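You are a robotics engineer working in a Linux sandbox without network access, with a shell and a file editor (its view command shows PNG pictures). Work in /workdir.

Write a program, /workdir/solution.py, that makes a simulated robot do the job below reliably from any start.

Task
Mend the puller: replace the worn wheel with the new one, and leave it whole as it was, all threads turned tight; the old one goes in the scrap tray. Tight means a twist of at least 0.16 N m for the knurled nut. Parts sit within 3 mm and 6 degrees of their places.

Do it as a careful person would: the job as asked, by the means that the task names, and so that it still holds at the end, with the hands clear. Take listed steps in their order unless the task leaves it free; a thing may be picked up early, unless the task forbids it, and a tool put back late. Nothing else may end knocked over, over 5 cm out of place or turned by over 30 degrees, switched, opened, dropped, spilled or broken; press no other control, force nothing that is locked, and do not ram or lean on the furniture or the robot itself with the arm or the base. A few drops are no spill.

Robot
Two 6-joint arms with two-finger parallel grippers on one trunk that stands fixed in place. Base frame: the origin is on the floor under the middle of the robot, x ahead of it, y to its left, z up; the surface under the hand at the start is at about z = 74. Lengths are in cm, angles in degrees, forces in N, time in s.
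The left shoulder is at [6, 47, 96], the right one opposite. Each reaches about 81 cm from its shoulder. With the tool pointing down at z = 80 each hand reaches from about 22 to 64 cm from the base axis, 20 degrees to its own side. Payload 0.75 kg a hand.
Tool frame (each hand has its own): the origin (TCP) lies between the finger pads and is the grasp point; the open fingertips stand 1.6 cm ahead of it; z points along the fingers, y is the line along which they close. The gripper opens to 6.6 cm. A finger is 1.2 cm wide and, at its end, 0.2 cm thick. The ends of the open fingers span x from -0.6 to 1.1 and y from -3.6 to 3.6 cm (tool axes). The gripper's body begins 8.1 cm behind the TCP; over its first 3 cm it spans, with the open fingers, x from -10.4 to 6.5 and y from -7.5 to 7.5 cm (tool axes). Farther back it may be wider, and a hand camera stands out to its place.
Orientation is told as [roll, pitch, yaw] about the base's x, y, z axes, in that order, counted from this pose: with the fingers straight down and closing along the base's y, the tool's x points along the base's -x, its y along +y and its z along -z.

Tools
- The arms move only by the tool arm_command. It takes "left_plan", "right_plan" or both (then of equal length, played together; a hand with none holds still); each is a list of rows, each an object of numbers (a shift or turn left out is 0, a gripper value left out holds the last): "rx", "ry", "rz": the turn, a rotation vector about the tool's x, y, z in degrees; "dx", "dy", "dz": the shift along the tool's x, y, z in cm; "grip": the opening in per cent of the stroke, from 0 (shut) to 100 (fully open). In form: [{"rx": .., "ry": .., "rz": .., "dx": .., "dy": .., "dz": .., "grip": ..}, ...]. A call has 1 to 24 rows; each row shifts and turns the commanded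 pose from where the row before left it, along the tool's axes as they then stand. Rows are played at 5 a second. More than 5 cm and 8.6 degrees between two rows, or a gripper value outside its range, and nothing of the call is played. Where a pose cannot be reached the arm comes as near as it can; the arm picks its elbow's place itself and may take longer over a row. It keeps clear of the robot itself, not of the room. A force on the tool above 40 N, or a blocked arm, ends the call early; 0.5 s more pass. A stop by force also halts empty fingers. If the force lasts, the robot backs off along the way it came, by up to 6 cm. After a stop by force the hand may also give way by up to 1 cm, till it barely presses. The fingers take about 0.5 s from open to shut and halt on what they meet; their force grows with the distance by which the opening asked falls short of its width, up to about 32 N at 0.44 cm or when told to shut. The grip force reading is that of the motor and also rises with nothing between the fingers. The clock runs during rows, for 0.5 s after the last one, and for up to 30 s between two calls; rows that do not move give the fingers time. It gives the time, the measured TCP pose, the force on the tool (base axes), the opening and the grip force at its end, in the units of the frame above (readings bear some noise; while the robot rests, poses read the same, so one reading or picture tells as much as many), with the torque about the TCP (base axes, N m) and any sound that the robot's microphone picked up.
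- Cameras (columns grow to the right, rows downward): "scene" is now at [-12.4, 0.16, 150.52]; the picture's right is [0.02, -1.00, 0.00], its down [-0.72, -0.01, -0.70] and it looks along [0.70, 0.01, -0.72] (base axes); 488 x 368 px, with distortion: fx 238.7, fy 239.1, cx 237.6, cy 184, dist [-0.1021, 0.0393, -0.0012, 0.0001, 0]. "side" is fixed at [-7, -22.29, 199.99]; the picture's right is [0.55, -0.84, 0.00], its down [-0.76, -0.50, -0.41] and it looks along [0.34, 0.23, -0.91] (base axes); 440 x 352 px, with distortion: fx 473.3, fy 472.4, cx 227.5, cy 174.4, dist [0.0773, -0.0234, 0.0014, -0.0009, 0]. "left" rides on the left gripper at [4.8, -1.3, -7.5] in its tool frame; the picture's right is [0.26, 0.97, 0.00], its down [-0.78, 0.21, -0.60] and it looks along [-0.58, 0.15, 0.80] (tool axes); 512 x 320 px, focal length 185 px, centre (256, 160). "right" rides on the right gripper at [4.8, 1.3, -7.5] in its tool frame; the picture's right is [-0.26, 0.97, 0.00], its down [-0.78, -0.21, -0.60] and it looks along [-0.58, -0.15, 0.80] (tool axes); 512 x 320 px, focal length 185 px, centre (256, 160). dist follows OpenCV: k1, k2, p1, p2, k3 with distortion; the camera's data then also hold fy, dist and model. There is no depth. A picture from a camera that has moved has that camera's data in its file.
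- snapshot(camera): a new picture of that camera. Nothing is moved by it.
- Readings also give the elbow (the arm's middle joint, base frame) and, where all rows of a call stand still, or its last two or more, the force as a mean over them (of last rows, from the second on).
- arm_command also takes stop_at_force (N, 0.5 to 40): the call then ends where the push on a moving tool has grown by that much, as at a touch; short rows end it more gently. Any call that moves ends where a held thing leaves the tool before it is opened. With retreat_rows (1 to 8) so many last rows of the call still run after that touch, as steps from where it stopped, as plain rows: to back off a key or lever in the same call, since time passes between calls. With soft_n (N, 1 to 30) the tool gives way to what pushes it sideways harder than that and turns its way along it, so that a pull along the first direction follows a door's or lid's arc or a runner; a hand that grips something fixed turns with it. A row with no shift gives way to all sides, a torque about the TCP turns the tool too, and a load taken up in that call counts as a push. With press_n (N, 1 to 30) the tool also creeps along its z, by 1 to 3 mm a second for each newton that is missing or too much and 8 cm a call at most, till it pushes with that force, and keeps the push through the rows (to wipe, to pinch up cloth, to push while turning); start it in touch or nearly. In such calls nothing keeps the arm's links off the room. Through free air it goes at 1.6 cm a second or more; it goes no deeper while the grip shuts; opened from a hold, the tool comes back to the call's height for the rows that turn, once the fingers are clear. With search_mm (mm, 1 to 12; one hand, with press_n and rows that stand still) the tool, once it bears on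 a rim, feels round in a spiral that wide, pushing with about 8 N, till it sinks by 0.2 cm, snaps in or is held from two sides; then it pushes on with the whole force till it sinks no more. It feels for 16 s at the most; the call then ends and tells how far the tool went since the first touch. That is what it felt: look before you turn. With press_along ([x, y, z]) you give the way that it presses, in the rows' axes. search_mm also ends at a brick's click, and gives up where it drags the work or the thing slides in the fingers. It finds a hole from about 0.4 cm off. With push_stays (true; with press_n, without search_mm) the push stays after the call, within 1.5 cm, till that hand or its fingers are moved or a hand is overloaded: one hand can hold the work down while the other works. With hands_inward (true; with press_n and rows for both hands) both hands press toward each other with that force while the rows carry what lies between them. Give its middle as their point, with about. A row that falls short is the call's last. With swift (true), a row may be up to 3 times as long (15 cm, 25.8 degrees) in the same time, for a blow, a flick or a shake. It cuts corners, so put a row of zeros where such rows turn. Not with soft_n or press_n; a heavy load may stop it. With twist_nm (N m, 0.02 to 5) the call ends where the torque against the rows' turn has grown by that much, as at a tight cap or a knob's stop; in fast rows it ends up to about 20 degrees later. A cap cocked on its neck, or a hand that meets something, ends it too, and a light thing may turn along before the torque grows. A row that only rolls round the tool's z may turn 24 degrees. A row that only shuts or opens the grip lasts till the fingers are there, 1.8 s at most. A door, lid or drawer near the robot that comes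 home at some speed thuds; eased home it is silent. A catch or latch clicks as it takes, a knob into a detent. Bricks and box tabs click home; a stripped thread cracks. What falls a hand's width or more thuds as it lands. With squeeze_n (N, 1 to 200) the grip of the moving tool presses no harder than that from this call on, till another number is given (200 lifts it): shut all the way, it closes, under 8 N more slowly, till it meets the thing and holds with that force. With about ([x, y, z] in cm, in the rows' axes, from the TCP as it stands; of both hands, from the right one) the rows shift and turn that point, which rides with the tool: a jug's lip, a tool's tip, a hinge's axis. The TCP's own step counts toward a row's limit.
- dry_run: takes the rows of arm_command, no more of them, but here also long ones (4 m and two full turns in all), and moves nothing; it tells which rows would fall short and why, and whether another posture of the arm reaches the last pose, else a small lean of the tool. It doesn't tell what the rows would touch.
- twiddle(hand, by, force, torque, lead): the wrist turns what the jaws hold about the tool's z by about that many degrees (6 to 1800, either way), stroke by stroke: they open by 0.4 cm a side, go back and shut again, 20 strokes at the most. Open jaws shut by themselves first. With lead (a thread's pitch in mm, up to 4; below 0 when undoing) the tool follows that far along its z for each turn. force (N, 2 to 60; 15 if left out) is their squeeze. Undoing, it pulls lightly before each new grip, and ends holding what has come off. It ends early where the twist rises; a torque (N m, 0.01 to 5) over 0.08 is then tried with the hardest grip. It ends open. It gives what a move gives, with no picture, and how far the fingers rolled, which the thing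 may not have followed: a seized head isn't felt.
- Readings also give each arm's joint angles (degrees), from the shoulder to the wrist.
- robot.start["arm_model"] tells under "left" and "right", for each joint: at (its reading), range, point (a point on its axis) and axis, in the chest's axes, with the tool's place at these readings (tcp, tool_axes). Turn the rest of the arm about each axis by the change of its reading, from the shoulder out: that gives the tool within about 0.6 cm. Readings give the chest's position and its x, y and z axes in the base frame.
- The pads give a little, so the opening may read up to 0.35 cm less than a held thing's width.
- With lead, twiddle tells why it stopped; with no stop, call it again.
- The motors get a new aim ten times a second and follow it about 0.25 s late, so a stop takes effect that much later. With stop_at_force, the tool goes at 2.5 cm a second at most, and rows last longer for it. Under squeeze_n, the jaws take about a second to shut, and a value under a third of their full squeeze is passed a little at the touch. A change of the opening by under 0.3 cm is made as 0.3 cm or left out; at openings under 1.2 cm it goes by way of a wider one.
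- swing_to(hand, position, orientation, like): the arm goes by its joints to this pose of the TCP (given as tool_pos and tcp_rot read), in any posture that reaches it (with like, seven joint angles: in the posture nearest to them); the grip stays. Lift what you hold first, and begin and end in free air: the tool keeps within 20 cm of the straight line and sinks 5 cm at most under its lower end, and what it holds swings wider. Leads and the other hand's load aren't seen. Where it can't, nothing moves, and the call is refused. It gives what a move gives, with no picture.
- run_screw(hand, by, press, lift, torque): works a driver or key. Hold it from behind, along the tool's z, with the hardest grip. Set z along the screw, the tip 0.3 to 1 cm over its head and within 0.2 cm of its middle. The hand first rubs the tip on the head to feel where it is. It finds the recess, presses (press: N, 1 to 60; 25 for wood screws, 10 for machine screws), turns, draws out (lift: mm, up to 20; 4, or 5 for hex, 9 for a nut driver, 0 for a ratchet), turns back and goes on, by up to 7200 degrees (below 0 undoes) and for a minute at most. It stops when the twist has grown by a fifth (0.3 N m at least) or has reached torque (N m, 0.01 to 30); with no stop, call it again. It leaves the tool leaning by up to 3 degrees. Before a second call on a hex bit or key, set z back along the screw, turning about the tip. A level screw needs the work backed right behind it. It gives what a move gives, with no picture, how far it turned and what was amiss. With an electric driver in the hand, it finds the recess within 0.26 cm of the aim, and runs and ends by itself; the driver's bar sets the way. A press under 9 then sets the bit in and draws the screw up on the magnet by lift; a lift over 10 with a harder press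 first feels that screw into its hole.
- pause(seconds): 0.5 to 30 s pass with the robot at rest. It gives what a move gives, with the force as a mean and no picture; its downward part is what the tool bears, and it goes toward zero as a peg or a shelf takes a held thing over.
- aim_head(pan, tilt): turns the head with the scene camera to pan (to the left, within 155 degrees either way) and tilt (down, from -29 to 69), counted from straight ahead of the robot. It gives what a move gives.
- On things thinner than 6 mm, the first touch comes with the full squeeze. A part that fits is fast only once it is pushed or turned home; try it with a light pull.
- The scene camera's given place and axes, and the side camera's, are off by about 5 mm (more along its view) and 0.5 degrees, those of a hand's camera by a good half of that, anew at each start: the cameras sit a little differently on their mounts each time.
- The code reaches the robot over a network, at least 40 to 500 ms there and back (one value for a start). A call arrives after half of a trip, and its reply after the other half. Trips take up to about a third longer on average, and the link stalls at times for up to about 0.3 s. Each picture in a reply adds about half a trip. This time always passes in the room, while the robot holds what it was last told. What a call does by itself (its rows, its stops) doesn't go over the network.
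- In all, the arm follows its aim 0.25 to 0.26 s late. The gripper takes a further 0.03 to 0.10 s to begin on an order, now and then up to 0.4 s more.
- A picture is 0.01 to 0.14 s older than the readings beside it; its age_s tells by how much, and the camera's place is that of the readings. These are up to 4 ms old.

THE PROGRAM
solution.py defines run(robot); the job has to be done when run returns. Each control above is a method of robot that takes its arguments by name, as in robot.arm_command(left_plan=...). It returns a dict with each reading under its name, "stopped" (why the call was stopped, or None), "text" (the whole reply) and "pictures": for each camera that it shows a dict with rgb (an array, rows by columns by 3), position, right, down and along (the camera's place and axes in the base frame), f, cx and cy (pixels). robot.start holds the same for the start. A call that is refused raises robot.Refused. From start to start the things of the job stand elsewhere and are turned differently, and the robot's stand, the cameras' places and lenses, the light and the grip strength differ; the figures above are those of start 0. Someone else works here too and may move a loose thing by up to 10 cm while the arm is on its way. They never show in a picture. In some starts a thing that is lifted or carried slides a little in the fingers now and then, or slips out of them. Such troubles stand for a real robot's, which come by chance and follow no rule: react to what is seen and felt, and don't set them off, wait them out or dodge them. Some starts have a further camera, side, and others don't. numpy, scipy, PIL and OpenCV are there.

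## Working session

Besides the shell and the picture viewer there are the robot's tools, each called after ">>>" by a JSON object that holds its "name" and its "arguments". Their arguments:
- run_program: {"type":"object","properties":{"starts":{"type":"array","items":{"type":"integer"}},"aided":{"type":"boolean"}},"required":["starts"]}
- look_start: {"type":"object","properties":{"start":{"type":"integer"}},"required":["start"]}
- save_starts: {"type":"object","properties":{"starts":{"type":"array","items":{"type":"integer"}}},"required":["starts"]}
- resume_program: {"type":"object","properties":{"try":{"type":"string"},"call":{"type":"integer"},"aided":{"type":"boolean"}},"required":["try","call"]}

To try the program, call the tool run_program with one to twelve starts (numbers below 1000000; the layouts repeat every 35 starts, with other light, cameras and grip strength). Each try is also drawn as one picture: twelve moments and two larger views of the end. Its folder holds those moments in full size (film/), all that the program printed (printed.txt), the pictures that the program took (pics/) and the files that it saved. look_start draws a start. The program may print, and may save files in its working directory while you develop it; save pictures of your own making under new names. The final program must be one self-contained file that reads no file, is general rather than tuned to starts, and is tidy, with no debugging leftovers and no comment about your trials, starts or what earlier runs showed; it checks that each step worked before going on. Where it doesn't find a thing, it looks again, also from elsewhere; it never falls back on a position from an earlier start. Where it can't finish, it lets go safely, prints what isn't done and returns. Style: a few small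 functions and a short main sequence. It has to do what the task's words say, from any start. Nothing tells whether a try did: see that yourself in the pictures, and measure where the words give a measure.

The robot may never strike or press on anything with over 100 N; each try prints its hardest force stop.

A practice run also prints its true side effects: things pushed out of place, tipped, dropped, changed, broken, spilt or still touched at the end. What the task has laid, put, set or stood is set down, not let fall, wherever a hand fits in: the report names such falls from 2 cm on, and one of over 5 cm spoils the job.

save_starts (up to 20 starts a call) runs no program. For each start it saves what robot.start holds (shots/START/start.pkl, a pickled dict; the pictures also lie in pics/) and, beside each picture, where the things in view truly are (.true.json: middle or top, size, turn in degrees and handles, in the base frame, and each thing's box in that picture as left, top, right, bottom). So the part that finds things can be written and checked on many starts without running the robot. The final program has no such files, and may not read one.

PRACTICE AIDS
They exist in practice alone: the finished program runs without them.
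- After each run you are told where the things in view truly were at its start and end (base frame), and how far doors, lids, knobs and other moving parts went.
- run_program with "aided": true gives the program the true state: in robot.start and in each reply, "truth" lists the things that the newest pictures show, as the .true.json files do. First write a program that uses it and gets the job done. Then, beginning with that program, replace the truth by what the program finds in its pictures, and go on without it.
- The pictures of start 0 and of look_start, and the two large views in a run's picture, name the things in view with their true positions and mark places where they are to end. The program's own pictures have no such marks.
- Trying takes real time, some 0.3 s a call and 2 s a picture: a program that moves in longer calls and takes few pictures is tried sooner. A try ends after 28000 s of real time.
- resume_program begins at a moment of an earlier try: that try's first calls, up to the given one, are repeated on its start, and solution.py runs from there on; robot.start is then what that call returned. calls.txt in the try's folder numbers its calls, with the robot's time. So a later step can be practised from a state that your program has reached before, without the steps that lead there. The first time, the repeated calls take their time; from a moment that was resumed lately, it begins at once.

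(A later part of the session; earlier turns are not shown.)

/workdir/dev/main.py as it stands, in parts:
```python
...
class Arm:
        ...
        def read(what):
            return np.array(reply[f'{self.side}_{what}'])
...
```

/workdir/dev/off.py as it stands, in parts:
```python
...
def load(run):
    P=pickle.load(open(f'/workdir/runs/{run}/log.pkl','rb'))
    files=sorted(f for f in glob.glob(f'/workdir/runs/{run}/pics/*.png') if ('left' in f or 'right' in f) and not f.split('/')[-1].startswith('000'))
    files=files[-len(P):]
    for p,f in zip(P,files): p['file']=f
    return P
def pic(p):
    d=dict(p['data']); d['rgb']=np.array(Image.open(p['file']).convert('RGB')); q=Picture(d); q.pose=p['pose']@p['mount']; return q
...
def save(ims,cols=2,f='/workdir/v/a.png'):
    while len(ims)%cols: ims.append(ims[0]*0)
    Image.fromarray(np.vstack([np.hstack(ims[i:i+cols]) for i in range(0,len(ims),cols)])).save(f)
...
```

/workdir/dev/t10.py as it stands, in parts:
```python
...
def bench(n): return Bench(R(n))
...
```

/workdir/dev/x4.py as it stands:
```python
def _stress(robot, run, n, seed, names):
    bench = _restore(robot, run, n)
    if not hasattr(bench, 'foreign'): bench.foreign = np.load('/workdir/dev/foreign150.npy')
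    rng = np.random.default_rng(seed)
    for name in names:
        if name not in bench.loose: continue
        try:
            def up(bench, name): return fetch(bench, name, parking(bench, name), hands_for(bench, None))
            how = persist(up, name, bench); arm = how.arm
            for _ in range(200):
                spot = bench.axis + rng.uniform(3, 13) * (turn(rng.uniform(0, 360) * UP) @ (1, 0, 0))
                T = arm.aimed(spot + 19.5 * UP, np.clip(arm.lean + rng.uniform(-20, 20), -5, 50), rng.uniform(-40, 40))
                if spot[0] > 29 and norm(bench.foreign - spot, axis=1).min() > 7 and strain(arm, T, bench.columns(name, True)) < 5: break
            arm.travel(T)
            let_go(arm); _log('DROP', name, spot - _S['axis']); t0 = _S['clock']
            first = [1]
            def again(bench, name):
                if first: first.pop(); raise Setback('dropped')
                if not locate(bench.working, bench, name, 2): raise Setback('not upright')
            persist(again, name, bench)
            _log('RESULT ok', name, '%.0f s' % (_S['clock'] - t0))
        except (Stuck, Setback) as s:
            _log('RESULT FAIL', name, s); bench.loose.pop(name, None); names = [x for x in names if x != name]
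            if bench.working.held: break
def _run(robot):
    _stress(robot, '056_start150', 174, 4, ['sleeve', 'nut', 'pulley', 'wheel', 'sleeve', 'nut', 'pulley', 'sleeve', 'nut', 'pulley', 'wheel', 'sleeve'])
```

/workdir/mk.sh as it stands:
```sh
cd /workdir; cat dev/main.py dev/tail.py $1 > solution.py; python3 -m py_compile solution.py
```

>>> {"name": "run_program", "arguments": {"starts": [154,155,156,157,158,159,160,161,162,163,164,165], "aided": true}}

```text
start 154: the program ran to its end; ended at 561 s after 334 calls; force stops 0; side effects: none; picture: runs/061_start154/film.png
truly, at the start (base frame, cm): wheel middle [38.0, 18.4, 75.1], turned 82.0 degrees; wheel middle [43.5, 5.5, 83.1], turned -90.0 degrees; toothed pulley middle [43.5, 5.5, 85.2], turned -90.0 degrees; knurled nut middle [43.5, 5.5, 87.3], turned -90.0 degrees; worn wheel middle [43.5, 5.5, 78.5], turned -90.0 degrees; scrap tray top [44.5, -9.7, 74.4], turned -90.0 degrees; binding thread cone middle [33.5, -24.2, 82.4], turned -40.0 degrees; binding thread cone middle [46.0, -24.2, 82.4], turned 10.0 degrees; scrap tray middle [44.5, -9.7, 75.5], turned -90.0 degrees; binding thread cone middle [58.5, -24.2, 82.4], turned -90.0 degrees; square post middle [55.0, -34.7, 86.6], turned -90.0 degrees; square post middle [61.0, -34.7, 86.6], turned -90.0 degrees; puller leaflet middle [71.1, 4.9, 87.3], turned -93.0 degrees
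truly, at the end (base frame, cm): wheel middle [43.5, 5.5, 78.5], turned 106.0 degrees; spacer sleeve middle [43.5, 5.5, 80.8], turned -80.0 degrees; wheel middle [43.5, 5.5, 83.1], turned -90.0 degrees; toothed pulley middle [43.5, 5.5, 85.2], turned -90.0 degrees; knurled nut middle [43.5, 5.5, 87.3], turned 74.0 degrees; worn wheel middle [44.4, -9.5, 75.5], turned -146.0 degrees; scrap tray top [44.7, -9.4, 74.4], turned -90.0 degrees; binding thread cone middle [33.5, -24.2, 82.4], turned -40.0 degrees; binding thread cone middle [46.0, -24.2, 82.4], turned 10.0 degrees; square post middle [55.0, -34.7, 86.6], turned -90.0 degrees; thread guide bar middle [32.0, -53.2, 75.8], turned -90.0 degrees; bar rest middle [32.0, -53.2, 74.7], turned -90.0 degrees; square post middle [61.0, -34.7, 86.6], turned -90.0 degrees; binding thread cone middle [58.5, -24.2, 82.4], turned -90.0 degrees; thread stand foot middle [45.0, -53.2, 79.7], turned -90.0 degrees
The puller is mended and the worn wheel lies in the scrap tray.

start 155: the program ran to its end; ended at 590 s after 334 calls; force stops 0; side effects: none; picture: runs/061_start155/film.png
truly, at the start (base frame, cm): wheel middle [32.1, 18.7, 75.1], turned -45.0 degrees; spacer sleeve middle [43.5, 5.5, 80.8], turned -90.0 degrees; wheel middle [43.5, 5.5, 83.1], turned -90.0 degrees; toothed pulley middle [43.5, 5.5, 85.2], turned -90.0 degrees; knurled nut middle [43.5, 5.5, 87.3], turned -90.0 degrees; worn wheel middle [43.5, 5.5, 78.5], turned -90.0 degrees; scrap tray top [44.5, -9.7, 74.4], turned -90.0 degrees; binding thread cone middle [33.5, -24.2, 82.4], turned -40.0 degrees; binding thread cone middle [46.0, -24.2, 82.4], turned 10.0 degrees; scrap tray middle [44.5, -9.7, 75.5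], turned -90.0 degrees; binding thread cone middle [58.5, -24.2, 82.4], turned -90.0 degrees; square post middle [55.0, -34.7, 86.6], turned -90.0 degrees; square post middle [61.0, -34.7, 86.6], turned -90.0 degrees; puller leaflet middle [65.8, 6.8, 87.3], turned -91.0 degrees; post holder middle [58.0, -34.7, 75.6], turned 0.0 degrees
truly, at the end (base frame, cm): wheel middle [43.5, 5.5, 78.5], turned -74.0 degrees; spacer sleeve middle [43.5, 5.5, 80.8], turned -77.0 degrees; wheel middle [43.4, 5.5, 83.1], turned -104.0 degrees; toothed pulley middle [43.5, 5.5, 85.2], turned -88.0 degrees; knurled nut middle [43.5, 5.5, 87.3], turned 58.0 degrees; worn wheel middle [44.7, -9.5, 75.5], turned -148.0 degrees; scrap tray top [44.6, -9.6, 74.4], turned -90.0 degrees; binding thread cone middle [33.5, -24.2, 82.4], turned -40.0 degrees; binding thread cone middle [46.0, -24.2, 82.4], turned 10.0 degrees; square post middle [55.0, -34.7, 86.6], turned -90.0 degrees; thread guide bar middle [32.0, -53.2, 75.8], turned -90.0 degrees; bar rest middle [32.0, -53.2, 74.7], turned -90.0 degrees; square post middle [61.0, -34.7, 86.6], turned -90.0 degrees; binding thread cone middle [58.5, -24.2, 82.4], turned -90.0 degrees; thread stand foot middle [45.0, -53.2, 79.7], turned -90.0 degrees
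truly, parts that move: door lever turns from 0 (shut) to 40 (open) degrees: -0 at the start, -0 to -0 on the way, -0 at the end
The puller is mended and the worn wheel lies in the scrap tray.

start 156: the program ran to its end; ended at 508 s after 311 calls; force stops 0; side effects: none; picture: runs/061_start156/film.png
truly, at the start (base frame, cm): wheel middle [30.5, 1.8, 75.1], turned 163.0 degrees; wheel middle [43.5, 10.5, 83.1], turned -90.0 degrees; toothed pulley middle [43.5, 10.5, 85.2], turned -90.0 degrees; knurled nut middle [43.5, 10.5, 87.3], turned -90.0 degrees; worn wheel middle [43.5, 10.5, 78.5], turned -90.0 degrees; scrap tray top [44.5, -4.7, 74.4], turned -90.0 degrees; binding thread cone middle [33.5, -19.2, 82.4], turned -40.0 degrees; binding thread cone middle [46.0, -19.2, 82.4], turned 10.0 degrees; scrap tray middle [44.5, -4.7, 75.5], turned -90.0 degrees; puller leaflet middle [65.2, 9.9, 87.3], turned -95.0 degrees; binding thread cone middle [58.5, -19.2, 82.4], turned -90.0 degrees; square post middle [55.0, -29.7, 86.6], turned -90.0 degrees
truly, at the end (base frame, cm): wheel middle [43.5, 10.5, 78.5], turned 165.0 degrees; spacer sleeve middle [43.5, 10.5, 80.8], turned -81.0 degrees; wheel middle [43.5, 10.5, 83.1], turned -90.0 degrees; toothed pulley middle [43.5, 10.5, 85.2], turned -90.0 degrees; knurled nut middle [43.5, 10.5, 87.4], turned 149.0 degrees; worn wheel middle [44.4, -4.0, 75.5], turned -21.0 degrees; scrap tray top [44.4, -4.5, 74.4], turned -89.0 degrees; binding thread cone middle [33.5, -19.2, 82.4], turned -40.0 degrees; binding thread cone middle [46.0, -19.2, 82.4], turned 10.0 degrees; square post middle [55.0, -29.7, 86.6], turned -90.0 degrees; thread guide bar middle [32.0,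 -48.2, 75.8], turned -90.0 degrees; bar rest middle [32.0, -48.2, 74.7], turned -90.0 degrees; square post middle [61.0, -29.7, 86.6], turned -90.0 degrees; thread stand foot middle [45.0, -48.2, 79.7], turned -90.0 degrees; binding thread cone middle [58.5, -19.2, 82.4], turned -90.0 degrees
truly, parts that move: door lever turns from 0 (shut) to 40 (open) degrees: -0 at the start, -0 to -0 on the way, -0 at the end
The puller is mended and the worn wheel lies in the scrap tray.

start 157: the program ran to its end; ended at 577 s after 340 calls; force stops 0; side effects: none; picture: runs/061_start157/film.png
truly, at the start (base frame, cm): wheel middle [31.4, 15.1, 75.1], turned 12.0 degrees; wheel middle [43.5, 5.5, 83.1], turned -90.0 degrees; toothed pulley middle [43.5, 5.5, 85.2], turned -90.0 degrees; knurled nut middle [43.5, 5.5, 87.3], turned -90.0 degrees; worn wheel middle [43.5, 5.5, 78.5], turned -90.0 degrees; scrap tray top [44.5, -9.7, 74.4], turned -90.0 degrees; binding thread cone middle [33.5, -24.2, 82.4], turned -40.0 degrees; binding thread cone middle [46.0, -24.2, 82.4], turned 10.0 degrees; scrap tray middle [44.5, -9.7, 75.5], turned -90.0 degrees; binding thread cone middle [58.5, -24.2, 82.4], turned -90.0 degrees; square post middle [55.0, -34.7, 86.6], turned -90.0 degrees; puller leaflet middle [65.9, 5.8, 87.3], turned -92.0 degrees; square post middle [61.0, -34.7, 86.6], turned -90.0 degrees
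truly, at the end (base frame, cm): wheel middle [43.5, 5.5, 78.5], turned -16.0 degrees; spacer sleeve middle [43.5, 5.5, 80.8], turned -81.0 degrees; wheel middle [43.5, 5.5, 83.1], turned -106.0 degrees; toothed pulley middle [43.5, 5.5, 85.2], turned -89.0 degrees; knurled nut middle [43.5, 5.5, 87.4], turned 146.0 degrees; worn wheel middle [45.0, -9.7, 75.5], turned -147.0 degrees; scrap tray top [44.6, -9.6, 74.4], turned -90.0 degrees; binding thread cone middle [33.5, -24.2, 82.4], turned -40.0 degrees; binding thread cone middle [46.0, -24.2, 82.4], turned 10.0 degrees; square post middle [55.0, -34.7, 86.6], turned -90.0 degrees; thread guide bar middle [32.0, -53.2, 75.8], turned -90.0 degrees; bar rest middle [32.0, -53.2, 74.7], turned -90.0 degrees; square post middle [61.0, -34.7, 86.6], turned -90.0 degrees; binding thread cone middle [58.5, -24.2, 82.4], turned -90.0 degrees; thread stand foot middle [45.0, -53.2, 79.7], turned -90.0 degrees
truly, parts that move: door lever turns from 0 (shut) to 40 (open) degrees: -0 at the start, -0 to -0 on the way, -0 at the end
Setback: the nut slipped out of the fingers.
The puller is mended and the worn wheel lies in the scrap tray.

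start 158: the program ran to its end; ended at 518 s after 314 calls; force stops 0; side effects: none; picture: runs/061_start158/film.png
truly, at the start (base frame, cm): wheel middle [36.1, 10.7, 75.1], turned 179.0 degrees; spacer sleeve middle [38.5, -4.5, 80.8], turned -90.0 degrees; wheel middle [38.5, -4.5, 83.1], turned -90.0 degrees; toothed pulley middle [38.5, -4.5, 85.2], turned -90.0 degrees; knurled nut middle [38.5, -4.5, 87.3], turned -90.0 degrees; worn wheel middle [38.5, -4.5, 78.5], turned -90.0 degrees; scrap tray top [39.5, -19.7, 74.4], turned -90.0 degrees; binding thread cone middle [28.5, -34.2, 82.4], turned -40.0 degrees; binding thread cone middle [41.0, -34.2, 82.4], turned 10.0 degrees; scrap tray middle [39.5, -19.7, 75.5], turned -90.0 degrees; puller leaflet middle [57.2, -3.9, 87.3], turned -90.0 degrees; binding thread cone middle [53.5, -34.2, 82.4], turned -90.0 degrees; square post middle [50.0, -44.7, 86.6], turned -90.0 degrees
truly, at the end (base frame, cm): wheel middle [38.5, -4.5, 78.5], turned 139.0 degrees; spacer sleeve middle [38.5, -4.5, 80.8], turned -100.0 degrees; wheel middle [38.5, -4.5, 83.1], turned -75.0 degrees; toothed pulley middle [38.5, -4.5, 85.2], turned -94.0 degrees; knurled nut middle [38.5, -4.5, 87.4], turned 139.0 degrees; worn wheel middle [39.5, -19.7, 75.5], turned -112.0 degrees; scrap tray top [39.7, -19.6, 74.4], turned -90.0 degrees; binding thread cone middle [28.5, -34.2, 82.4], turned -40.0 degrees; binding thread cone middle [41.0, -34.2, 82.4], turned 10.0 degrees; square post middle [50.0, -44.7, 86.6], turned -90.0 degrees; binding thread cone middle [53.5, -34.2, 82.4], turned -90.0 degrees; square post middle [56.0, -44.7, 86.6], turned -90.0 degrees; scrap tray middle [39.7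, -19.6, 75.5], turned -90.0 degrees; door lever middle [71.4, 36.1, 102.1], turned to -0.0 degrees (shut 0.0, open 40.0)
truly, parts that move: door lever turns from 0 (shut) to 40 (open) degrees: -0 at the start, -0 to -0 on the way, -0 at the end
The puller is mended and the worn wheel lies in the scrap tray.

start 159: the program ran to its end; ended at 642 s after 386 calls; force stops 0; side effects: none; picture: runs/061_start159/film.png
truly, at the start (base frame, cm): wheel middle [40.9, 13.5, 75.1], turned -174.0 degrees; wheel middle [38.5, 0.5, 83.1], turned -90.0 degrees; toothed pulley middle [38.5, 0.5, 85.2], turned -90.0 degrees; knurled nut middle [38.5, 0.5, 87.3], turned -90.0 degrees; worn wheel middle [38.5, 0.5, 78.5], turned -90.0 degrees; scrap tray top [39.5, -14.7, 74.4], turned -90.0 degrees; binding thread cone middle [28.5, -29.2, 82.4], turned -40.0 degrees; binding thread cone middle [41.0, -29.2, 82.4], turned 10.0 degrees; scrap tray middle [39.5, -14.7, 75.5], turned -90.0 degrees; binding thread cone middle [53.5, -29.2, 82.4], turned -90.0 degrees; square post middle [50.0, -39.7, 86.6], turned -90.0 degrees; square post middle [56.0, -39.7, 86.6], turned -90.0 degrees; puller leaflet middle [64.9, 0.7, 87.3], turned -88.0 degrees; post holder middle [53.0, -39.7, 75.6], turned 0.0 degrees
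truly, at the end (base frame, cm): wheel middle [38.5, 0.5, 78.5], turned -170.0 degrees; spacer sleeve middle [38.5, 0.5, 80.8], turned 160.0 degrees; wheel middle [38.5, 0.5, 83.1], turned -89.0 degrees; toothed pulley middle [38.5, 0.5, 85.2], turned -80.0 degrees; knurled nut middle [38.5, 0.5, 87.4], turned -4.0 degrees; worn wheel middle [40.1, -14.8, 75.5], turned -116.0 degrees; scrap tray top [39.5, -14.7, 74.4], turned -90.0 degrees; binding thread cone middle [28.5, -29.2, 82.4], turned -40.0 degrees; binding thread cone middle [41.0, -29.2, 82.4], turned 10.0 degrees; square post middle [50.0, -39.7, 86.6], turned -90.0 degrees; square post middle [56.0, -39.7, 86.6], turned -90.0 degrees; binding thread cone middle [53.5, -29.2, 82.4], turned -90.0 degrees; scrap tray middle [39.5, -14.7, 75.5], turned -90.0 degrees; thread guide bar middle [27.0, -58.2, 75.8], turned -90.0 degrees; bar rest middle [27.0, -58.2, 74.7], turned -90.0 degrees; post holder middle [53.0, -39.7, 75.6], turned 0.0 degrees
truly, parts that move: door lever turns from 0 (shut) to 40 (open) degrees: -0 at the start, -0 to -0 on the way, -0 at the end
Setback: the sleeve slipped out of the fingers.
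Setback: the sleeve is not where it was.
Setback: the sleeve slipped out of the fingers.
The puller is mended and the worn wheel lies in the scrap tray.

start 160: the program ran to its end; ended at 633 s after 333 calls; force stops 0; side effects: none; picture: runs/061_start160/film.png
truly, at the start (base frame, cm): wheel middle [31.4, 12.5, 75.1], turned 115.0 degrees; spacer sleeve middle [43.5, 15.5, 80.8], turned -90.0 degrees; wheel middle [43.5, 15.5, 83.1], turned -90.0 degrees; toothed pulley middle [43.5, 15.5, 85.2], turned -90.0 degrees; knurled nut middle [43.5, 15.5, 87.3], turned -90.0 degrees; worn wheel middle [43.5, 15.5, 78.5], turned -90.0 degrees; scrap tray top [44.5, 0.3, 74.4], turned -90.0 degrees; binding thread cone middle [33.5, -14.2, 82.4], turned -40.0 degrees; binding thread cone middle [46.0, -14.2, 82.4], turned 10.0 degrees; scrap tray middle [44.5, 0.3, 75.5], turned -90.0 degrees; binding thread cone middle [58.5, -14.2, 82.4], turned -90.0 degrees; square post middle [55.0, -24.7, 86.6], turned -90.0 degrees; square post middle [61.0, -24.7, 86.6], turned -90.0 degrees; puller leaflet middle [65.8, 14.6, 87.3], turned -82.0 degrees; post holder middle [58.0, -24.7, 75.6], turned 0.0 degrees
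truly, at the end (base frame, cm): wheel middle [43.5, 15.6, 78.5], turned 9.0 degrees; spacer sleeve middle [43.5, 15.5, 80.8], turned -95.0 degrees; wheel middle [43.5, 15.5, 83.1], turned -141.0 degrees; toothed pulley middle [43.5, 15.5, 85.2], turned -90.0 degrees; knurled nut middle [43.5, 15.5, 87.3], turned 60.0 degrees; worn wheel middle [44.7, 1.0, 75.5], turned -22.0 degrees; scrap tray top [44.4, 0.4, 74.4], turned -89.0 degrees; binding thread cone middle [33.5, -14.2, 82.4], turned -40.0 degrees; thread guide bar middle [32.0, -43.2, 75.8], turned -90.0 degrees; bar rest middle [32.0, -43.2, 74.7], turned -90.0 degrees; square post middle [55.0, -24.7, 86.6], turned -90.0 degrees; binding thread cone middle [46.0, -14.2, 82.4], turned 10.0 degrees; thread stand foot middle [45.0, -43.2, 79.7], turned -90.0 degrees; square post middle [61.0, -24.7, 86.6], turned -90.0 degrees
Setback: the wheel is not where it was.
The puller is mended and the worn wheel lies in the scrap tray.

start 161: the program ran to its end; ended at 561 s after 337 calls; force stops 0; side effects: none; picture: runs/061_start161/film.png
truly, at the start (base frame, cm): wheel middle [43.3, 17.5, 75.1], turned 14.0 degrees; spacer sleeve middle [43.5, 5.5, 80.8], turned -90.0 degrees; wheel middle [43.5, 5.5, 83.1], turned -90.0 degrees; toothed pulley middle [43.5, 5.5, 85.2], turned -90.0 degrees; knurled nut middle [43.5, 5.5, 87.3], turned -90.0 degrees; worn wheel middle [43.5, 5.5, 78.5], turned -90.0 degrees; scrap tray top [44.5, -9.7, 74.4], turned -90.0 degrees; binding thread cone middle [33.5, -24.2, 82.4], turned -40.0 degrees; binding thread cone middle [46.0, -24.2, 82.4], turned 10.0 degrees; scrap tray middle [44.5, -9.7, 75.5], turned -90.0 degrees; puller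 leaflet middle [67.0, 3.9, 87.3], turned -87.0 degrees; binding thread cone middle [58.5, -24.2, 82.4], turned -90.0 degrees; square post middle [55.0, -34.7, 86.6], turned -90.0 degrees
truly, at the end (base frame, cm): wheel middle [43.5, 5.5, 78.5], turned 20.0 degrees; spacer sleeve middle [43.5, 5.5, 80.8], turned -80.0 degrees; wheel middle [43.5, 5.5, 83.1], turned -19.0 degrees; toothed pulley middle [43.5, 5.5, 85.2], turned -86.0 degrees; knurled nut middle [43.5, 5.5, 87.3], turned 135.0 degrees; worn wheel middle [44.6, -9.8, 75.5], turned -148.0 degrees; scrap tray top [44.6, -9.6, 74.4], turned -90.0 degrees; binding thread cone middle [33.5, -24.2, 82.4], turned -40.0 degrees; binding thread cone middle [46.0, -24.2, 82.4], turned 10.0 degrees; square post middle [55.0, -34.7, 86.6], turned -90.0 degrees; thread guide bar middle [32.0, -53.2, 75.8], turned -90.0 degrees; bar rest middle [32.0, -53.2, 74.7], turned -90.0 degrees; square post middle [61.0, -34.7, 86.6], turned -90.0 degrees; binding thread cone middle [58.5, -24.2, 82.4], turned -90.0 degrees; thread stand foot middle [45.0, -53.2, 79.7], turned -90.0 degrees
The puller is mended and the worn wheel lies in the scrap tray.

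start 162: the program ran to its end; ended at 593 s after 331 calls; force stops 0; side effects: none; picture: runs/061_start162/film.png
truly, at the start (base frame, cm): wheel middle [38.5, 14.3, 75.1], turned -72.0 degrees; wheel middle [38.5, 0.5, 83.1], turned -90.0 degrees; toothed pulley middle [38.5, 0.5, 85.2], turned -90.0 degrees; knurled nut middle [38.5, 0.5, 87.3], turned -90.0 degrees; worn wheel middle [38.5, 0.5, 78.5], turned -90.0 degrees; scrap tray top [39.5, -14.7, 74.4], turned -90.0 degrees; binding thread cone middle [28.5, -29.2, 82.4], turned -40.0 degrees; binding thread cone middle [41.0, -29.2, 82.4], turned 10.0 degrees; scrap tray middle [39.5, -14.7, 75.5], turned -90.0 degrees; binding thread cone middle [53.5, -29.2, 82.4], turned -90.0 degrees; puller leaflet middle [60.8, -1.4, 87.3], turned -90.0 degrees; square post middle [50.0, -39.7, 86.6], turned -90.0 degrees; square post middle [56.0, -39.7, 86.6], turned -90.0 degrees; post holder middle [53.0, -39.7, 75.6], turned 0.0 degrees
truly, at the end (base frame, cm): wheel middle [38.5, 0.5, 78.5], turned -98.0 degrees; spacer sleeve middle [38.5, 0.5, 80.8], turned -96.0 degrees; wheel middle [38.5, 0.5, 83.1], turned -30.0 degrees; toothed pulley middle [38.5, 0.5, 85.2], turned -77.0 degrees; knurled nut middle [38.5, 0.5, 87.3], turned 119.0 degrees; worn wheel middle [40.0, -14.4, 75.5], turned -114.0 degrees; scrap tray top [39.7, -14.6, 74.4], turned -90.0 degrees; binding thread cone middle [28.5, -29.2, 82.4], turned -40.0 degrees; binding thread cone middle [41.0, -29.2, 82.4], turned 10.0 degrees; square post middle [50.0, -39.7, 86.6], turned -90.0 degrees; square post middle [56.0, -39.7, 86.6], turned -90.0 degrees; binding thread cone middle [53.5, -29.2, 82.4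], turned -90.0 degrees; scrap tray middle [39.7, -14.6, 75.5], turned -90.0 degrees; thread guide bar middle [27.0, -58.2, 75.8], turned -90.0 degrees; bar rest middle [27.0, -58.2, 74.7], turned -90.0 degrees
The puller is mended and the worn wheel lies in the scrap tray.

start 163: the program ran to its end; ended at 644 s after 334 calls; force stops 0; side effects: none; picture: runs/061_start163/film.png
truly, at the start (base frame, cm): wheel middle [44.8, 16.4, 75.1], turned 56.0 degrees; wheel middle [38.5, 0.5, 83.1], turned -90.0 degrees; toothed pulley middle [38.5, 0.5, 85.2], turned -90.0 degrees; knurled nut middle [38.5, 0.5, 87.3], turned -90.0 degrees; worn wheel middle [38.5, 0.5, 78.5], turned -90.0 degrees; scrap tray top [39.5, -14.7, 74.4], turned -90.0 degrees; binding thread cone middle [28.5, -29.2, 82.4], turned -40.0 degrees; binding thread cone middle [41.0, -29.2, 82.4], turned 10.0 degrees; scrap tray middle [39.5, -14.7, 75.5], turned -90.0 degrees; binding thread cone middle [53.5, -29.2, 82.4], turned -90.0 degrees; square post middle [50.0, -39.7, 86.6], turned -90.0 degrees; square post middle [56.0, -39.7, 86.6], turned -90.0 degrees; puller leaflet middle [65.0, 0.5, 87.3], turned -91.0 degrees; post holder middle [53.0, -39.7, 75.6], turned 0.0 degrees
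truly, at the end (base frame, cm): wheel middle [38.5, 0.5, 78.5], turned 114.0 degrees; spacer sleeve middle [38.5, 0.5, 80.8], turned -88.0 degrees; wheel middle [38.5, 0.5, 83.1], turned -89.0 degrees; toothed pulley middle [38.5, 0.5, 85.2], turned -74.0 degrees; knurled nut middle [38.5, 0.5, 87.4], turned 135.0 degrees; worn wheel middle [40.1, -14.5, 75.5], turned -108.0 degrees; scrap tray top [39.5, -14.7, 74.4], turned -90.0 degrees; binding thread cone middle [28.5, -29.2, 82.4], turned -40.0 degrees; binding thread cone middle [41.0, -29.2, 82.4], turned 10.0 degrees; square post middle [50.0, -39.7, 86.6], turned -90.0 degrees; square post middle [56.0, -39.7, 86.6], turned -90.0 degrees; binding thread cone middle [53.5, -29.2, 82.4], turned -90.0 degrees; scrap tray middle [39.5, -14.7, 75.5], turned -90.0 degrees; thread guide bar middle [27.0, -58.2, 75.8], turned -90.0 degrees; post holder middle [53.0, -39.7, 75.6], turned 0.0 degrees; bar rest middle [27.0, -58.2, 74.7], turned -90.0 degrees
truly, parts that move: door lever turns from 0 (shut) to 40 (open) degrees: -0 at the start, -0 to -0 on the way, -0 at the end
The puller is mended and the worn wheel lies in the scrap tray.

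start 164: the program ran to its end; ended at 549 s after 328 calls; force stops 0; side effects: none; picture: runs/061_start164/film.png
truly, at the start (base frame, cm): wheel middle [37.0, 15.5, 75.1], turned 128.0 degrees; wheel middle [38.5, 0.5, 83.1], turned -90.0 degrees; toothed pulley middle [38.5, 0.5, 85.2], turned -90.0 degrees; knurled nut middle [38.5, 0.5, 87.3], turned -90.0 degrees; worn wheel middle [38.5, 0.5, 78.5], turned -90.0 degrees; scrap tray top [39.5, -14.7, 74.4], turned -90.0 degrees; binding thread cone middle [28.5, -29.2, 82.4], turned -40.0 degrees; binding thread cone middle [41.0, -29.2, 82.4], turned 10.0 degrees; scrap tray middle [39.5, -14.7, 75.5], turned -90.0 degrees; binding thread cone middle [53.5, -29.2, 82.4], turned -90.0 degrees; square post middle [50.0, -39.7, 86.6], turned -90.0 degrees; puller leaflet middle [63.5, 0.9, 87.3], turned -97.0 degrees; square post middle [56.0, -39.7, 86.6], turned -90.0 degrees; door lever middle [71.4, 41.1, 102.1], turned to -0.0 degrees (shut 0.0, open 40.0); post holder middle [53.0, -39.7, 75.6], turned 0.0 degrees
truly, at the end (base frame, cm): wheel middle [38.5, 0.5, 78.5], turned -151.0 degrees; spacer sleeve middle [38.5, 0.5, 80.8], turned -69.0 degrees; wheel middle [38.5, 0.5, 83.1], turned -87.0 degrees; toothed pulley middle [38.5, 0.5, 85.2], turned -87.0 degrees; knurled nut middle [38.5, 0.5, 87.4], turned 169.0 degrees; worn wheel middle [40.3, -14.8, 75.5], turned -179.0 degrees; scrap tray top [39.7, -14.6, 74.4], turned -90.0 degrees; binding thread cone middle [28.5, -29.2, 82.4], turned -40.0 degrees; binding thread cone middle [41.0, -29.2, 82.4], turned 10.0 degrees; square post middle [50.0, -39.7, 86.6], turned -90.0 degrees; square post middle [56.0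, -39.7, 86.6], turned -90.0 degrees; binding thread cone middle [53.5, -29.2, 82.4], turned -90.0 degrees; scrap tray middle [39.7, -14.6, 75.5], turned -90.0 degrees; thread guide bar middle [27.0, -58.2, 75.8], turned -90.0 degrees; bar rest middle [27.0, -58.2, 74.7], turned -90.0 degrees; post holder middle [53.0, -39.7, 75.6], turned 0.0 degrees
truly, parts that move: door lever turns from 0 (shut) to 40 (open) degrees: -0 at the start, -0 to -0 on the way, -0 at the end
The puller is mended and the worn wheel lies in the scrap tray.

start 165: the program ran to its end; ended at 574 s after 339 calls; force stops 0; side effects: none; picture: runs/061_start165/film.png
truly, at the start (base frame, cm): wheel middle [34.4, 26.3, 75.1], turned -133.0 degrees; wheel middle [38.5, 10.5, 83.1], turned -90.0 degrees; toothed pulley middle [38.5, 10.5, 85.2], turned -90.0 degrees; knurled nut middle [38.5, 10.5, 87.3], turned -90.0 degrees; worn wheel middle [38.5, 10.5, 78.5], turned -90.0 degrees; scrap tray top [39.5, -4.7, 74.4], turned -90.0 degrees; binding thread cone middle [28.5, -19.2, 82.4], turned -40.0 degrees; binding thread cone middle [41.0, -19.2, 82.4], turned 10.0 degrees; scrap tray middle [39.5, -4.7, 75.5], turned -90.0 degrees; binding thread cone middle [53.5, -19.2, 82.4], turned -90.0 degrees; door lever middle [71.4, 51.1, 102.1], turned to -0.0 degrees (shut 0.0, open 40.0); square post middle [50.0, -29.7, 86.6], turned -90.0 degrees; puller leaflet middle [65.8, 10.2, 87.3], turned -86.0 degrees; square post middle [56.0, -29.7, 86.6], turned -90.0 degrees; post holder middle [53.0, -29.7, 75.6], turned 0.0 degrees
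truly, at the end (base frame, cm): wheel middle [38.5, 10.5, 78.5], turned -162.0 degrees; spacer sleeve middle [38.5, 10.5, 80.8], turned -13.0 degrees; wheel middle [38.5, 10.5, 83.1], turned -87.0 degrees; toothed pulley middle [38.5, 10.5, 85.2], turned -119.0 degrees; knurled nut middle [38.5, 10.5, 87.4], turned 130.0 degrees; worn wheel middle [39.5, -4.2, 75.5], turned -20.0 degrees; scrap tray top [39.4, -4.5, 74.4], turned -89.0 degrees; binding thread cone middle [28.5, -19.2, 82.4], turned -40.0 degrees; square post middle [50.0, -29.7, 86.6], turned -90.0 degrees; binding thread cone middle [41.0, -19.2, 82.4], turned 10.0 degrees; thread guide bar middle [27.0, -48.2, 75.8], turned -90.0 degrees; square post middle [56.0, -29.7, 86.6], turned -90.0 degrees; bar rest middle [27.0, -48.2, 74.7], turned -90.0 degrees; thread stand foot middle [40.0, -48.2, 79.7], turned -90.0 degrees; binding thread cone middle [53.5, -19.2, 82.4], turned -90.0 degrees; cone holder middle [52.0, -39.2, 75.7], turned -90.0 degrees
truly, parts that move: door lever turns from 0 (shut) to 40 (open) degrees: -0 at the start, -0 to -0 on the way, -0 at the end
Setback: the wheel slipped out of the fingers.
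Setback: the sleeve is not where it was.
The puller is mended and the worn wheel lies in the scrap tray.
```

```bash
cd /workdir; for s in 157 159 160 165; do echo == $s; grep "PRINT\|== \(search\|turn_up\)\|discern\|stopped\|Error" runs/061_start$s/log.txt | cut -c1-130; done; grep -n "== pick_up" runs/061_start163/log.txt | head -2; grep -n "== pick_up" runs/061_start155/log.txt | head -2
```

```text
== 157
 76  153    !! ['heard: thud', 'stopped in row 10 (left hand): the held thing left the tool; the commanded pose is now the measure
 76  153 PRINT Setback: the nut slipped out of the fingers.
 84  165 == search  nut
 86  168    discern nut -> [31.75  4.44 74.01]
 88  173    discern nut -> [31.7   4.39 74.01]
325  555    !! ['stopped in row 13 (left hand): the torque grew by the amount asked; the commanded pose is now the measured one']
337  570 PRINT The puller is mended and the worn wheel lies in the scrap tray.
== 159
190  314    !! ['stopped in row 4 (left hand): the held thing left the tool; the commanded pose is now the measured one']
190  314 PRINT Setback: the sleeve slipped out of the fingers.
198  326 == search  sleeve
200  328    discern sleeve -> [28.19  5.07 74.01]
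202  332    discern sleeve -> [28.09  5.14 74.01]
206  337 PRINT Setback: the sleeve is not where it was.
208  340 == search  sleeve
210  342    discern sleeve -> [23.06  0.02 74.02]
213  352    discern sleeve -> [23.04  0.2  73.77]
222  365    !! ['stopped in row 6 (right hand): the held thing left the tool; the commanded pose is now the measured one']
222  365 PRINT Setback: the sleeve slipped out of the fingers.
230  378 == search  sleeve
232  382    discern sleeve -> [22.45 -3.99 73.99]
234  388    discern sleeve -> [22.49 -3.71 73.99]
371  620    !! ['stopped in row 22 (left hand): the torque grew by the amount asked; the commanded pose is now the measured one']
383  636 PRINT The puller is mended and the worn wheel lies in the scrap tray.
== 160
206  392 PRINT Setback: the wheel is not where it was.
208  396 == search  wheel
210  398    discern wheel -> [33.81 29.65 73.99]
212  403    discern wheel -> [33.74 29.6  73.98]
318  609    !! ['stopped in row 12 (left hand): the torque grew by the amount asked; the commanded pose is now the measured one']
330  626 PRINT The puller is mended and the worn wheel lies in the scrap tray.
== 165
 99  187    !! ['stopped in row 6 (left hand): the held thing left the tool; the commanded pose is now the measured one']
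 99  187 PRINT Setback: the wheel slipped out of the fingers.
188  320 PRINT Setback: the sleeve is not where it was.
190  323 == search  sleeve
192  324    discern sleeve -> [27.82  9.79 74.02]
194  330    discern sleeve -> [27.86  9.86 74.03]
324  551    !! ['stopped in row 17 (left hand): the torque grew by the amount asked; the commanded pose is now the measured one']
336  566 PRINT The puller is mended and the worn wheel lies in the scrap tray.
207:156  314 == pick_up left  new wheel 30 -45
250:180  357 == pick_up left  sleeve 20 0
212:163  294 == pick_up right  new wheel 40 -15
256:188  339 == pick_up left  sleeve 20 -45
```

```bash
cd /workdir; python3 - <<'EOF'
s=open('dev/x4.py').read()
s=s[:s.index('def _run')]
s=s.replace("and norm(bench.foreign","and norm(bench.tray[:3, 3] - spot) > 9 and norm(bench.foreign")
open('dev/x4.py','w').write(s+"""def _run(robot):
    _stress(robot, '061_start163', 156, 7, ['sleeve', 'nut', 'pulley', 'wheel', 'sleeve', 'nut', 'pulley', 'sleeve', 'nut', 'pulley', 'wheel', 'sleeve', 'nut', 'pulley', 'sleeve', 'nut'])
""")
EOF
sh mk.sh dev/x4.py
```

```text
(no output)
```

>>> {"name": "resume_program", "arguments": {"try": "061_start163", "call": 156, "aided": true}}

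```text
start 163: the program ran to its end; ended at 1304 s after 466 calls; force stops 0; side effects: puller wheel1 on the floor; puller spacer was dropped, not set down; puller nut was dropped, not set down; puller pulley was dropped, not set down; puller wheel1 was dropped, not set down; picture: runs/062_start163/film.png
truly, at the start (base frame, cm): wheel middle [44.8, 16.4, 75.1], turned 56.0 degrees; wheel middle [38.5, 0.5, 83.1], turned -90.0 degrees; toothed pulley middle [38.5, 0.5, 85.2], turned -90.0 degrees; knurled nut middle [38.5, 0.5, 87.3], turned -90.0 degrees; worn wheel middle [38.5, 0.5, 78.5], turned -90.0 degrees; scrap tray top [39.5, -14.7, 74.4], turned -90.0 degrees; binding thread cone middle [28.5, -29.2, 82.4], turned -40.0 degrees; binding thread cone middle [41.0, -29.2, 82.4], turned 10.0 degrees; scrap tray middle [39.5, -14.7, 75.5], turned -90.0 degrees; binding thread cone middle [53.5, -29.2, 82.4], turned -90.0 degrees; square post middle [50.0, -39.7, 86.6], turned -90.0 degrees; square post middle [56.0, -39.7, 86.6], turned -90.0 degrees; puller leaflet middle [65.0, 0.5, 87.3], turned -91.0 degrees; post holder middle [53.0, -39.7, 75.6], turned 0.0 degrees
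truly, at the end (base frame, cm): wheel middle [44.8, 16.4, 75.1], turned 56.0 degrees; spacer sleeve middle [52.7, -0.5, 75.6], turned 179.0 degrees; wheel middle [38.4, 142.1, 2.8], turned 8.0 degrees; toothed pulley middle [30.0, 12.8, 75.0], turned -24.0 degrees; knurled nut middle [30.8, 0.7, 75.9], turned 91.0 degrees; worn wheel middle [40.5, -14.6, 75.5], turned -109.0 degrees; scrap tray top [40.0, -14.8, 74.4], turned -91.0 degrees; binding thread cone middle [28.5, -29.2, 82.4], turned -40.0 degrees; binding thread cone middle [41.0, -29.2, 82.4], turned 10.0 degrees; scrap tray middle [40.0, -14.8, 75.5], turned -91.0 degrees; square post middle [50.0, -39.7, 86.6], turned -90.0 degrees; puller leaflet middle [65.1, 0.5, 87.3], turned -91.0 degrees; square post middle [56.0, -39.7, 86.6], turned -90.0 degrees; binding thread cone middle [53.5, -29.2, 82.4], turned -90.0 degrees; thread guide bar middle [27.0, -58.2, 75.8], turned -90.0 degrees; post holder middle [53.0, -39.7, 75.6], turned 0.0 degrees
truly, parts that move: door lever turns from 0 (shut) to 40 (open) degrees: -0 at the start, -0 to -0 on the way, -0 at the end
Setback: dropped.
Setback: dropped.
Setback: dropped.
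Setback: not upright.
Setback: not upright.
Setback: dropped.
Setback: dropped.
Setback: dropped.
Setback: dropped.
```

```bash
cd /workdir; grep "DROP\|RESULT\|PRINT\|== \(turn_up\)\|discern\|stopped\|Error" runs/062_start163/log.txt | grep -v "dropped" | cut -c1-150
```

```text
167  335 DROP sleeve [ 7.39 -5.57  0.  ]
177  351    discern sleeve -> [50.68 -0.59 75.59]
179  355    discern sleeve -> [51.98  0.52 75.62]
179  355 == turn_up  sleeve [51.98  0.52 75.62]
179  355 RESULT FAIL sleeve the sleeve has fallen over where no hand can right it
190  380 DROP nut [-5.22  1.88  0.  ]
200  399    discern nut -> None
202  404    discern nut -> None
204  410    discern nut -> [32.33  2.12 74.01]
206  416    discern nut -> None
208  422    discern nut -> None
210  428    discern nut -> None
212  433    discern nut -> [32.45  1.75 74.01]
214  439    discern nut -> None
216  445    discern nut -> None
218  451    discern nut -> None
220  456    discern nut -> None
222  462    discern nut -> None
224  468    discern nut -> [32.86  2.89 74.44]
226  476    discern nut -> None
228  483    discern nut -> None
230  489    discern nut -> None
233  500    discern nut -> None
235  504    discern nut -> None
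237  511    discern nut -> None
237  511 RESULT FAIL nut the nut is not to be found
247  532 DROP pulley [-3.34 -0.31  0.  ]
257  549    discern pulley -> None
259  554    discern pulley -> None
261  560    discern pulley -> [ 32.87 -10.4   76.2 ]
263  564    discern pulley -> [ 32.4  -10.48  76.24]
263  564 == turn_up  pulley [ 32.4  -10.48  76.24]
277  592    discern pulley -> [28.66  6.76 76.21]
279  597    discern pulley -> [28.85  6.86 76.28]
279  597 == turn_up  pulley [28.85  6.86 76.28]
293  624    discern pulley -> [28.59  6.7  76.22]
295  629    discern pulley -> [28.75  6.82 76.28]
295  629 == turn_up  pulley [28.75  6.82 76.28]
309  655    discern pulley -> [28.39  6.79 76.22]
311  660    discern pulley -> [28.61  6.9  76.28]
311  660 == turn_up  pulley [28.61  6.9  76.28]
325  687    discern pulley -> [28.76  6.12 76.22]
327  691    discern pulley -> [28.95  6.2  76.28]
327  691 == turn_up  pulley [28.95  6.2  76.28]
340  714 PRINT Setback: not upright.
344  721    discern pulley -> [28.71  6.41 76.22]
346  727    discern pulley -> [26.87  5.66 76.2 ]
346  727 == turn_up  pulley [26.87  5.66 76.2 ]
362  763    discern pulley -> [27.37 10.43 76.22]
364  767    discern pulley -> [27.39 10.47 76.27]
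364  767 == turn_up  pulley [27.39 10.47 76.27]
378  793    discern pulley -> [26.34  9.81 76.23]
380  798    discern pulley -> [26.37  9.78 76.27]
380  798 == turn_up  pulley [26.37  9.78 76.27]
394  824    discern pulley -> [26.19  9.65 76.22]
396  829    discern pulley -> [26.19  9.6  76.27]
396  829 == turn_up  pulley [26.19  9.6  76.27]
410  855    discern pulley -> [27.09 10.37 76.22]
412  860    discern pulley -> [27.1  10.4  76.27]
412  860 == turn_up  pulley [27.1  10.4  76.27]
425  882 PRINT Setback: not upright.
429  888    discern pulley -> [27.17 10.28 76.22]
431  893    discern pulley -> [27.17 10.33 76.26]
431  893 == turn_up  pulley [27.17 10.33 76.26]
445  921    discern pulley -> [36.39 11.98 76.22]
447  926    discern pulley -> [36.38 11.94 76.28]
447  926 == turn_up  pulley [36.38 11.94 76.28]
462  959    discern pulley -> [29.16 17.15 74.03]
464  963    discern pulley -> [29.2  17.07 74.05]
465  963 RESULT ok pulley 431 s
475  984 DROP wheel [1.1  2.92 0.  ]
485 1000    discern wheel -> None
487 1005    discern wheel -> None
489 1011    discern wheel -> None
491 1016    discern wheel -> None
493 1020    discern wheel -> None
495 1027    discern wheel -> None
497 1032    discern wheel -> None
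499 1036    discern wheel -> None
501 1043    discern wheel -> None
503 1048    discern wheel -> None
505 1052    discern wheel -> None
507 1058    discern wheel -> None
509 1063    discern wheel -> None
511 1068    discern wheel -> None
513 1074    discern wheel -> None
516 1083    discern wheel -> None
518 1088    discern wheel -> None
520 1094    discern wheel -> None
520 1094 RESULT FAIL wheel the wheel is not to be found
531 1119 DROP pulley [-2.73  2.33  0.  ]
541 1136    discern pulley -> None
543 1141    discern pulley -> None
545 1146    discern pulley -> None
547 1151    discern pulley -> None
549 1155    discern pulley -> None
551 1161    discern pulley -> None
553 1166    discern pulley -> None
555 1170    discern pulley -> None
557 1176    discern pulley -> [27.69 10.19 74.42]
559 1180    discern pulley -> [27.62 10.03 74.05]
560 1180 RESULT ok pulley 61 s
570 1200 DROP pulley [0.49 7.39 0.  ]
580 1217    discern pulley -> [38.99 16.94 74.03]
582 1221    discern pulley -> [39.09 16.9  74.05]
583 1221 RESULT ok pulley 21 s
593 1240 DROP pulley [0.47 7.09 0.  ]
603 1258    discern pulley -> None
605 1262    discern pulley -> None
607 1268    discern pulley -> None
609 1272    discern pulley -> None
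611 1277    discern pulley -> None
613 1282    discern pulley -> None
615 1287    discern pulley -> None
617 1291    discern pulley -> None
619 1297    discern pulley -> [29.94 12.82 74.04]
621 1301    discern pulley -> [29.99 12.85 74.06]
622 1301 RESULT ok pulley 61 s
```

```bash
cd /workdir/dev; cat > t88.py <<'EOF'
from off import *
run=sys.argv[1]; ns=list(map(int,sys.argv[2:]))
P={p['n']:p for p in load(run)}
ims=[]
for n in ns:
    im=pic(P[n]).rgb.astype(np.uint8).copy(); cv2.putText(im,str(n),(3,14),0,0.5,(255,255,0),2); ims.append(im)
save(ims,3)
EOF
python3 t88.py 062_start163 200 202 204 206 208 210 212 214 216 224 226 228; cd ..; sed -n '/== turn_up  pulley \[28.85/,/== turn_up  pulley \[28.61/p' runs/062_start163/log.txt | grep -v "fit_part\|match" | cut -c1-200
```

```text
279  597 == turn_up  pulley [28.85  6.86 76.28]
280  602    r move [-12.26   5.11  14.31] miss [ 0.05  0.05 -0.  ] 0.2 F [0.4 0.6 2.9] w 6.58
282  604    r move [-11.1    5.71   7.5 ] miss [ 0.04 -0.07 -0.04] 0.5 F [-2.5 -7.8  2. ] w 6.58
284  606    r move [-10.77   5.83   5.13] miss [-0.02  0.09 -0.01] 0.3 F [-3.8 -6.8  2.2] w 6.58
285  608    r move [-10.54   5.94   3.66] miss [0.01 0.17 0.24] 0.3 F [-1.3 -4.4  2.2] w 6.58
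286  609    grip 0 4.37 31.0
287  611    r move [-10.45   6.13   6.82] miss [-0.07 -0.44 -1.22] 1.2 F [ 0.5  2.2 -6. ] w 4.37
288  614    r move [-10.66   5.92   6.41] miss [-0.09  0.28  1.07] 0.9 F [-0.4  0.2  1.5] w 4.37
289  617    r move [-10.66   5.92   3.41] miss [ 0.14 -0.04  0.41] 0.2 F [-2.4 -6.6  7.7] w 4.37
290  618    grip 100 6.58 0.1
291  620    r move [-11.58   5.36  10.33] miss [ 0.03 -0.12 -0.56] 0.7 F [ 3.1  9.3 -2.8] w 6.58
291  620 == search  pulley
292  624    r move [-13.01   0.25  22.54] miss [-0.13 -0.02  0.15] 0.5 F [3.9 8.1 1. ] w 6.58
293  624    TRUE knurled nut [-7.7  0.2  0.9] tilt 90 yaw 91.0
293  624    discern pulley -> [28.59  6.7  76.22]
293  624    plan pulley -> (0.69,right,10,0,[27.61  6.23 74.  ],[27.47  6.12 76.4 ])
294  629    r move [-12.33   4.63  13.23] miss [0.06 0.08 0.4 ] 0.6 F [-0.2 -0.1  1.8] w 6.58
295  629    discern pulley -> [28.75  6.82 76.28]
295  629 == turn_up  pulley [28.75  6.82 76.28]
296  633    r move [-12.35   5.06  14.31] miss [0.02 0.04 0.19] 0.5 F [0.2 0.1 3.3] w 6.58
298  635    r move [-11.18   5.62   7.49] miss [0.04 0.1  0.  ] 0.6 F [-3.5 -7.6  1.9] w 6.58
300  638    r move [-10.81   5.82   5.12] miss [0.09 0.17 0.15] 0.3 F [-2.5 -6.8  1.1] w 6.58
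301  640    r move [-10.58   5.93   3.65] miss [ 0.    0.05 -0.07] 0.3 F [-2.7 -7.8  1.1] w 6.58
302  641    grip 0 4.37 30.5
303  643    r move [-10.55   5.99   6.58] miss [-0.1  -0.49 -1.18] 1.4 F [ 1.8  2.4 -6.3] w 4.37
304  646    r move [-10.66   5.92   6.41] miss [-0.18  0.31  0.95] 1.1 F [-0.1 -0.1  0.6] w 4.37
305  648    r move [-10.66   5.92   3.41] miss [ 0.   -0.02  0.42] 0.2 F [-3.2 -7.2  5. ] w 4.37
306  650    grip 100 6.55 0.0
307  652    r move [-11.68   5.32  10.4 ] miss [ 0.02 -0.01 -0.57] 0.6 F [ 2.3  7.  -3. ] w 6.55
307  652 == search  pulley
308  655    r move [-13.02   0.33  22.54] miss [ 0.01 -0.07  0.13] 0.3 F [4.4 8.1 0.1] w 6.55
309  655    TRUE toothed pulley [-11.     5.8    1.25] tilt 90 yaw -63.0
309  655    discern pulley -> [28.39  6.79 76.22]
309  655    plan pulley -> (0.69,right,10,0,[27.42  6.31 74.  ],[27.28  6.2  76.4 ])
310  660    r move [-12.51   4.7   13.23] miss [ 0.   -0.04  0.59] 0.9 F [0.2 1.  2.6] w 6.55
311  660    discern pulley -> [28.61  6.9  76.28]
311  660 == turn_up  pulley [28.61  6.9  76.28]
```

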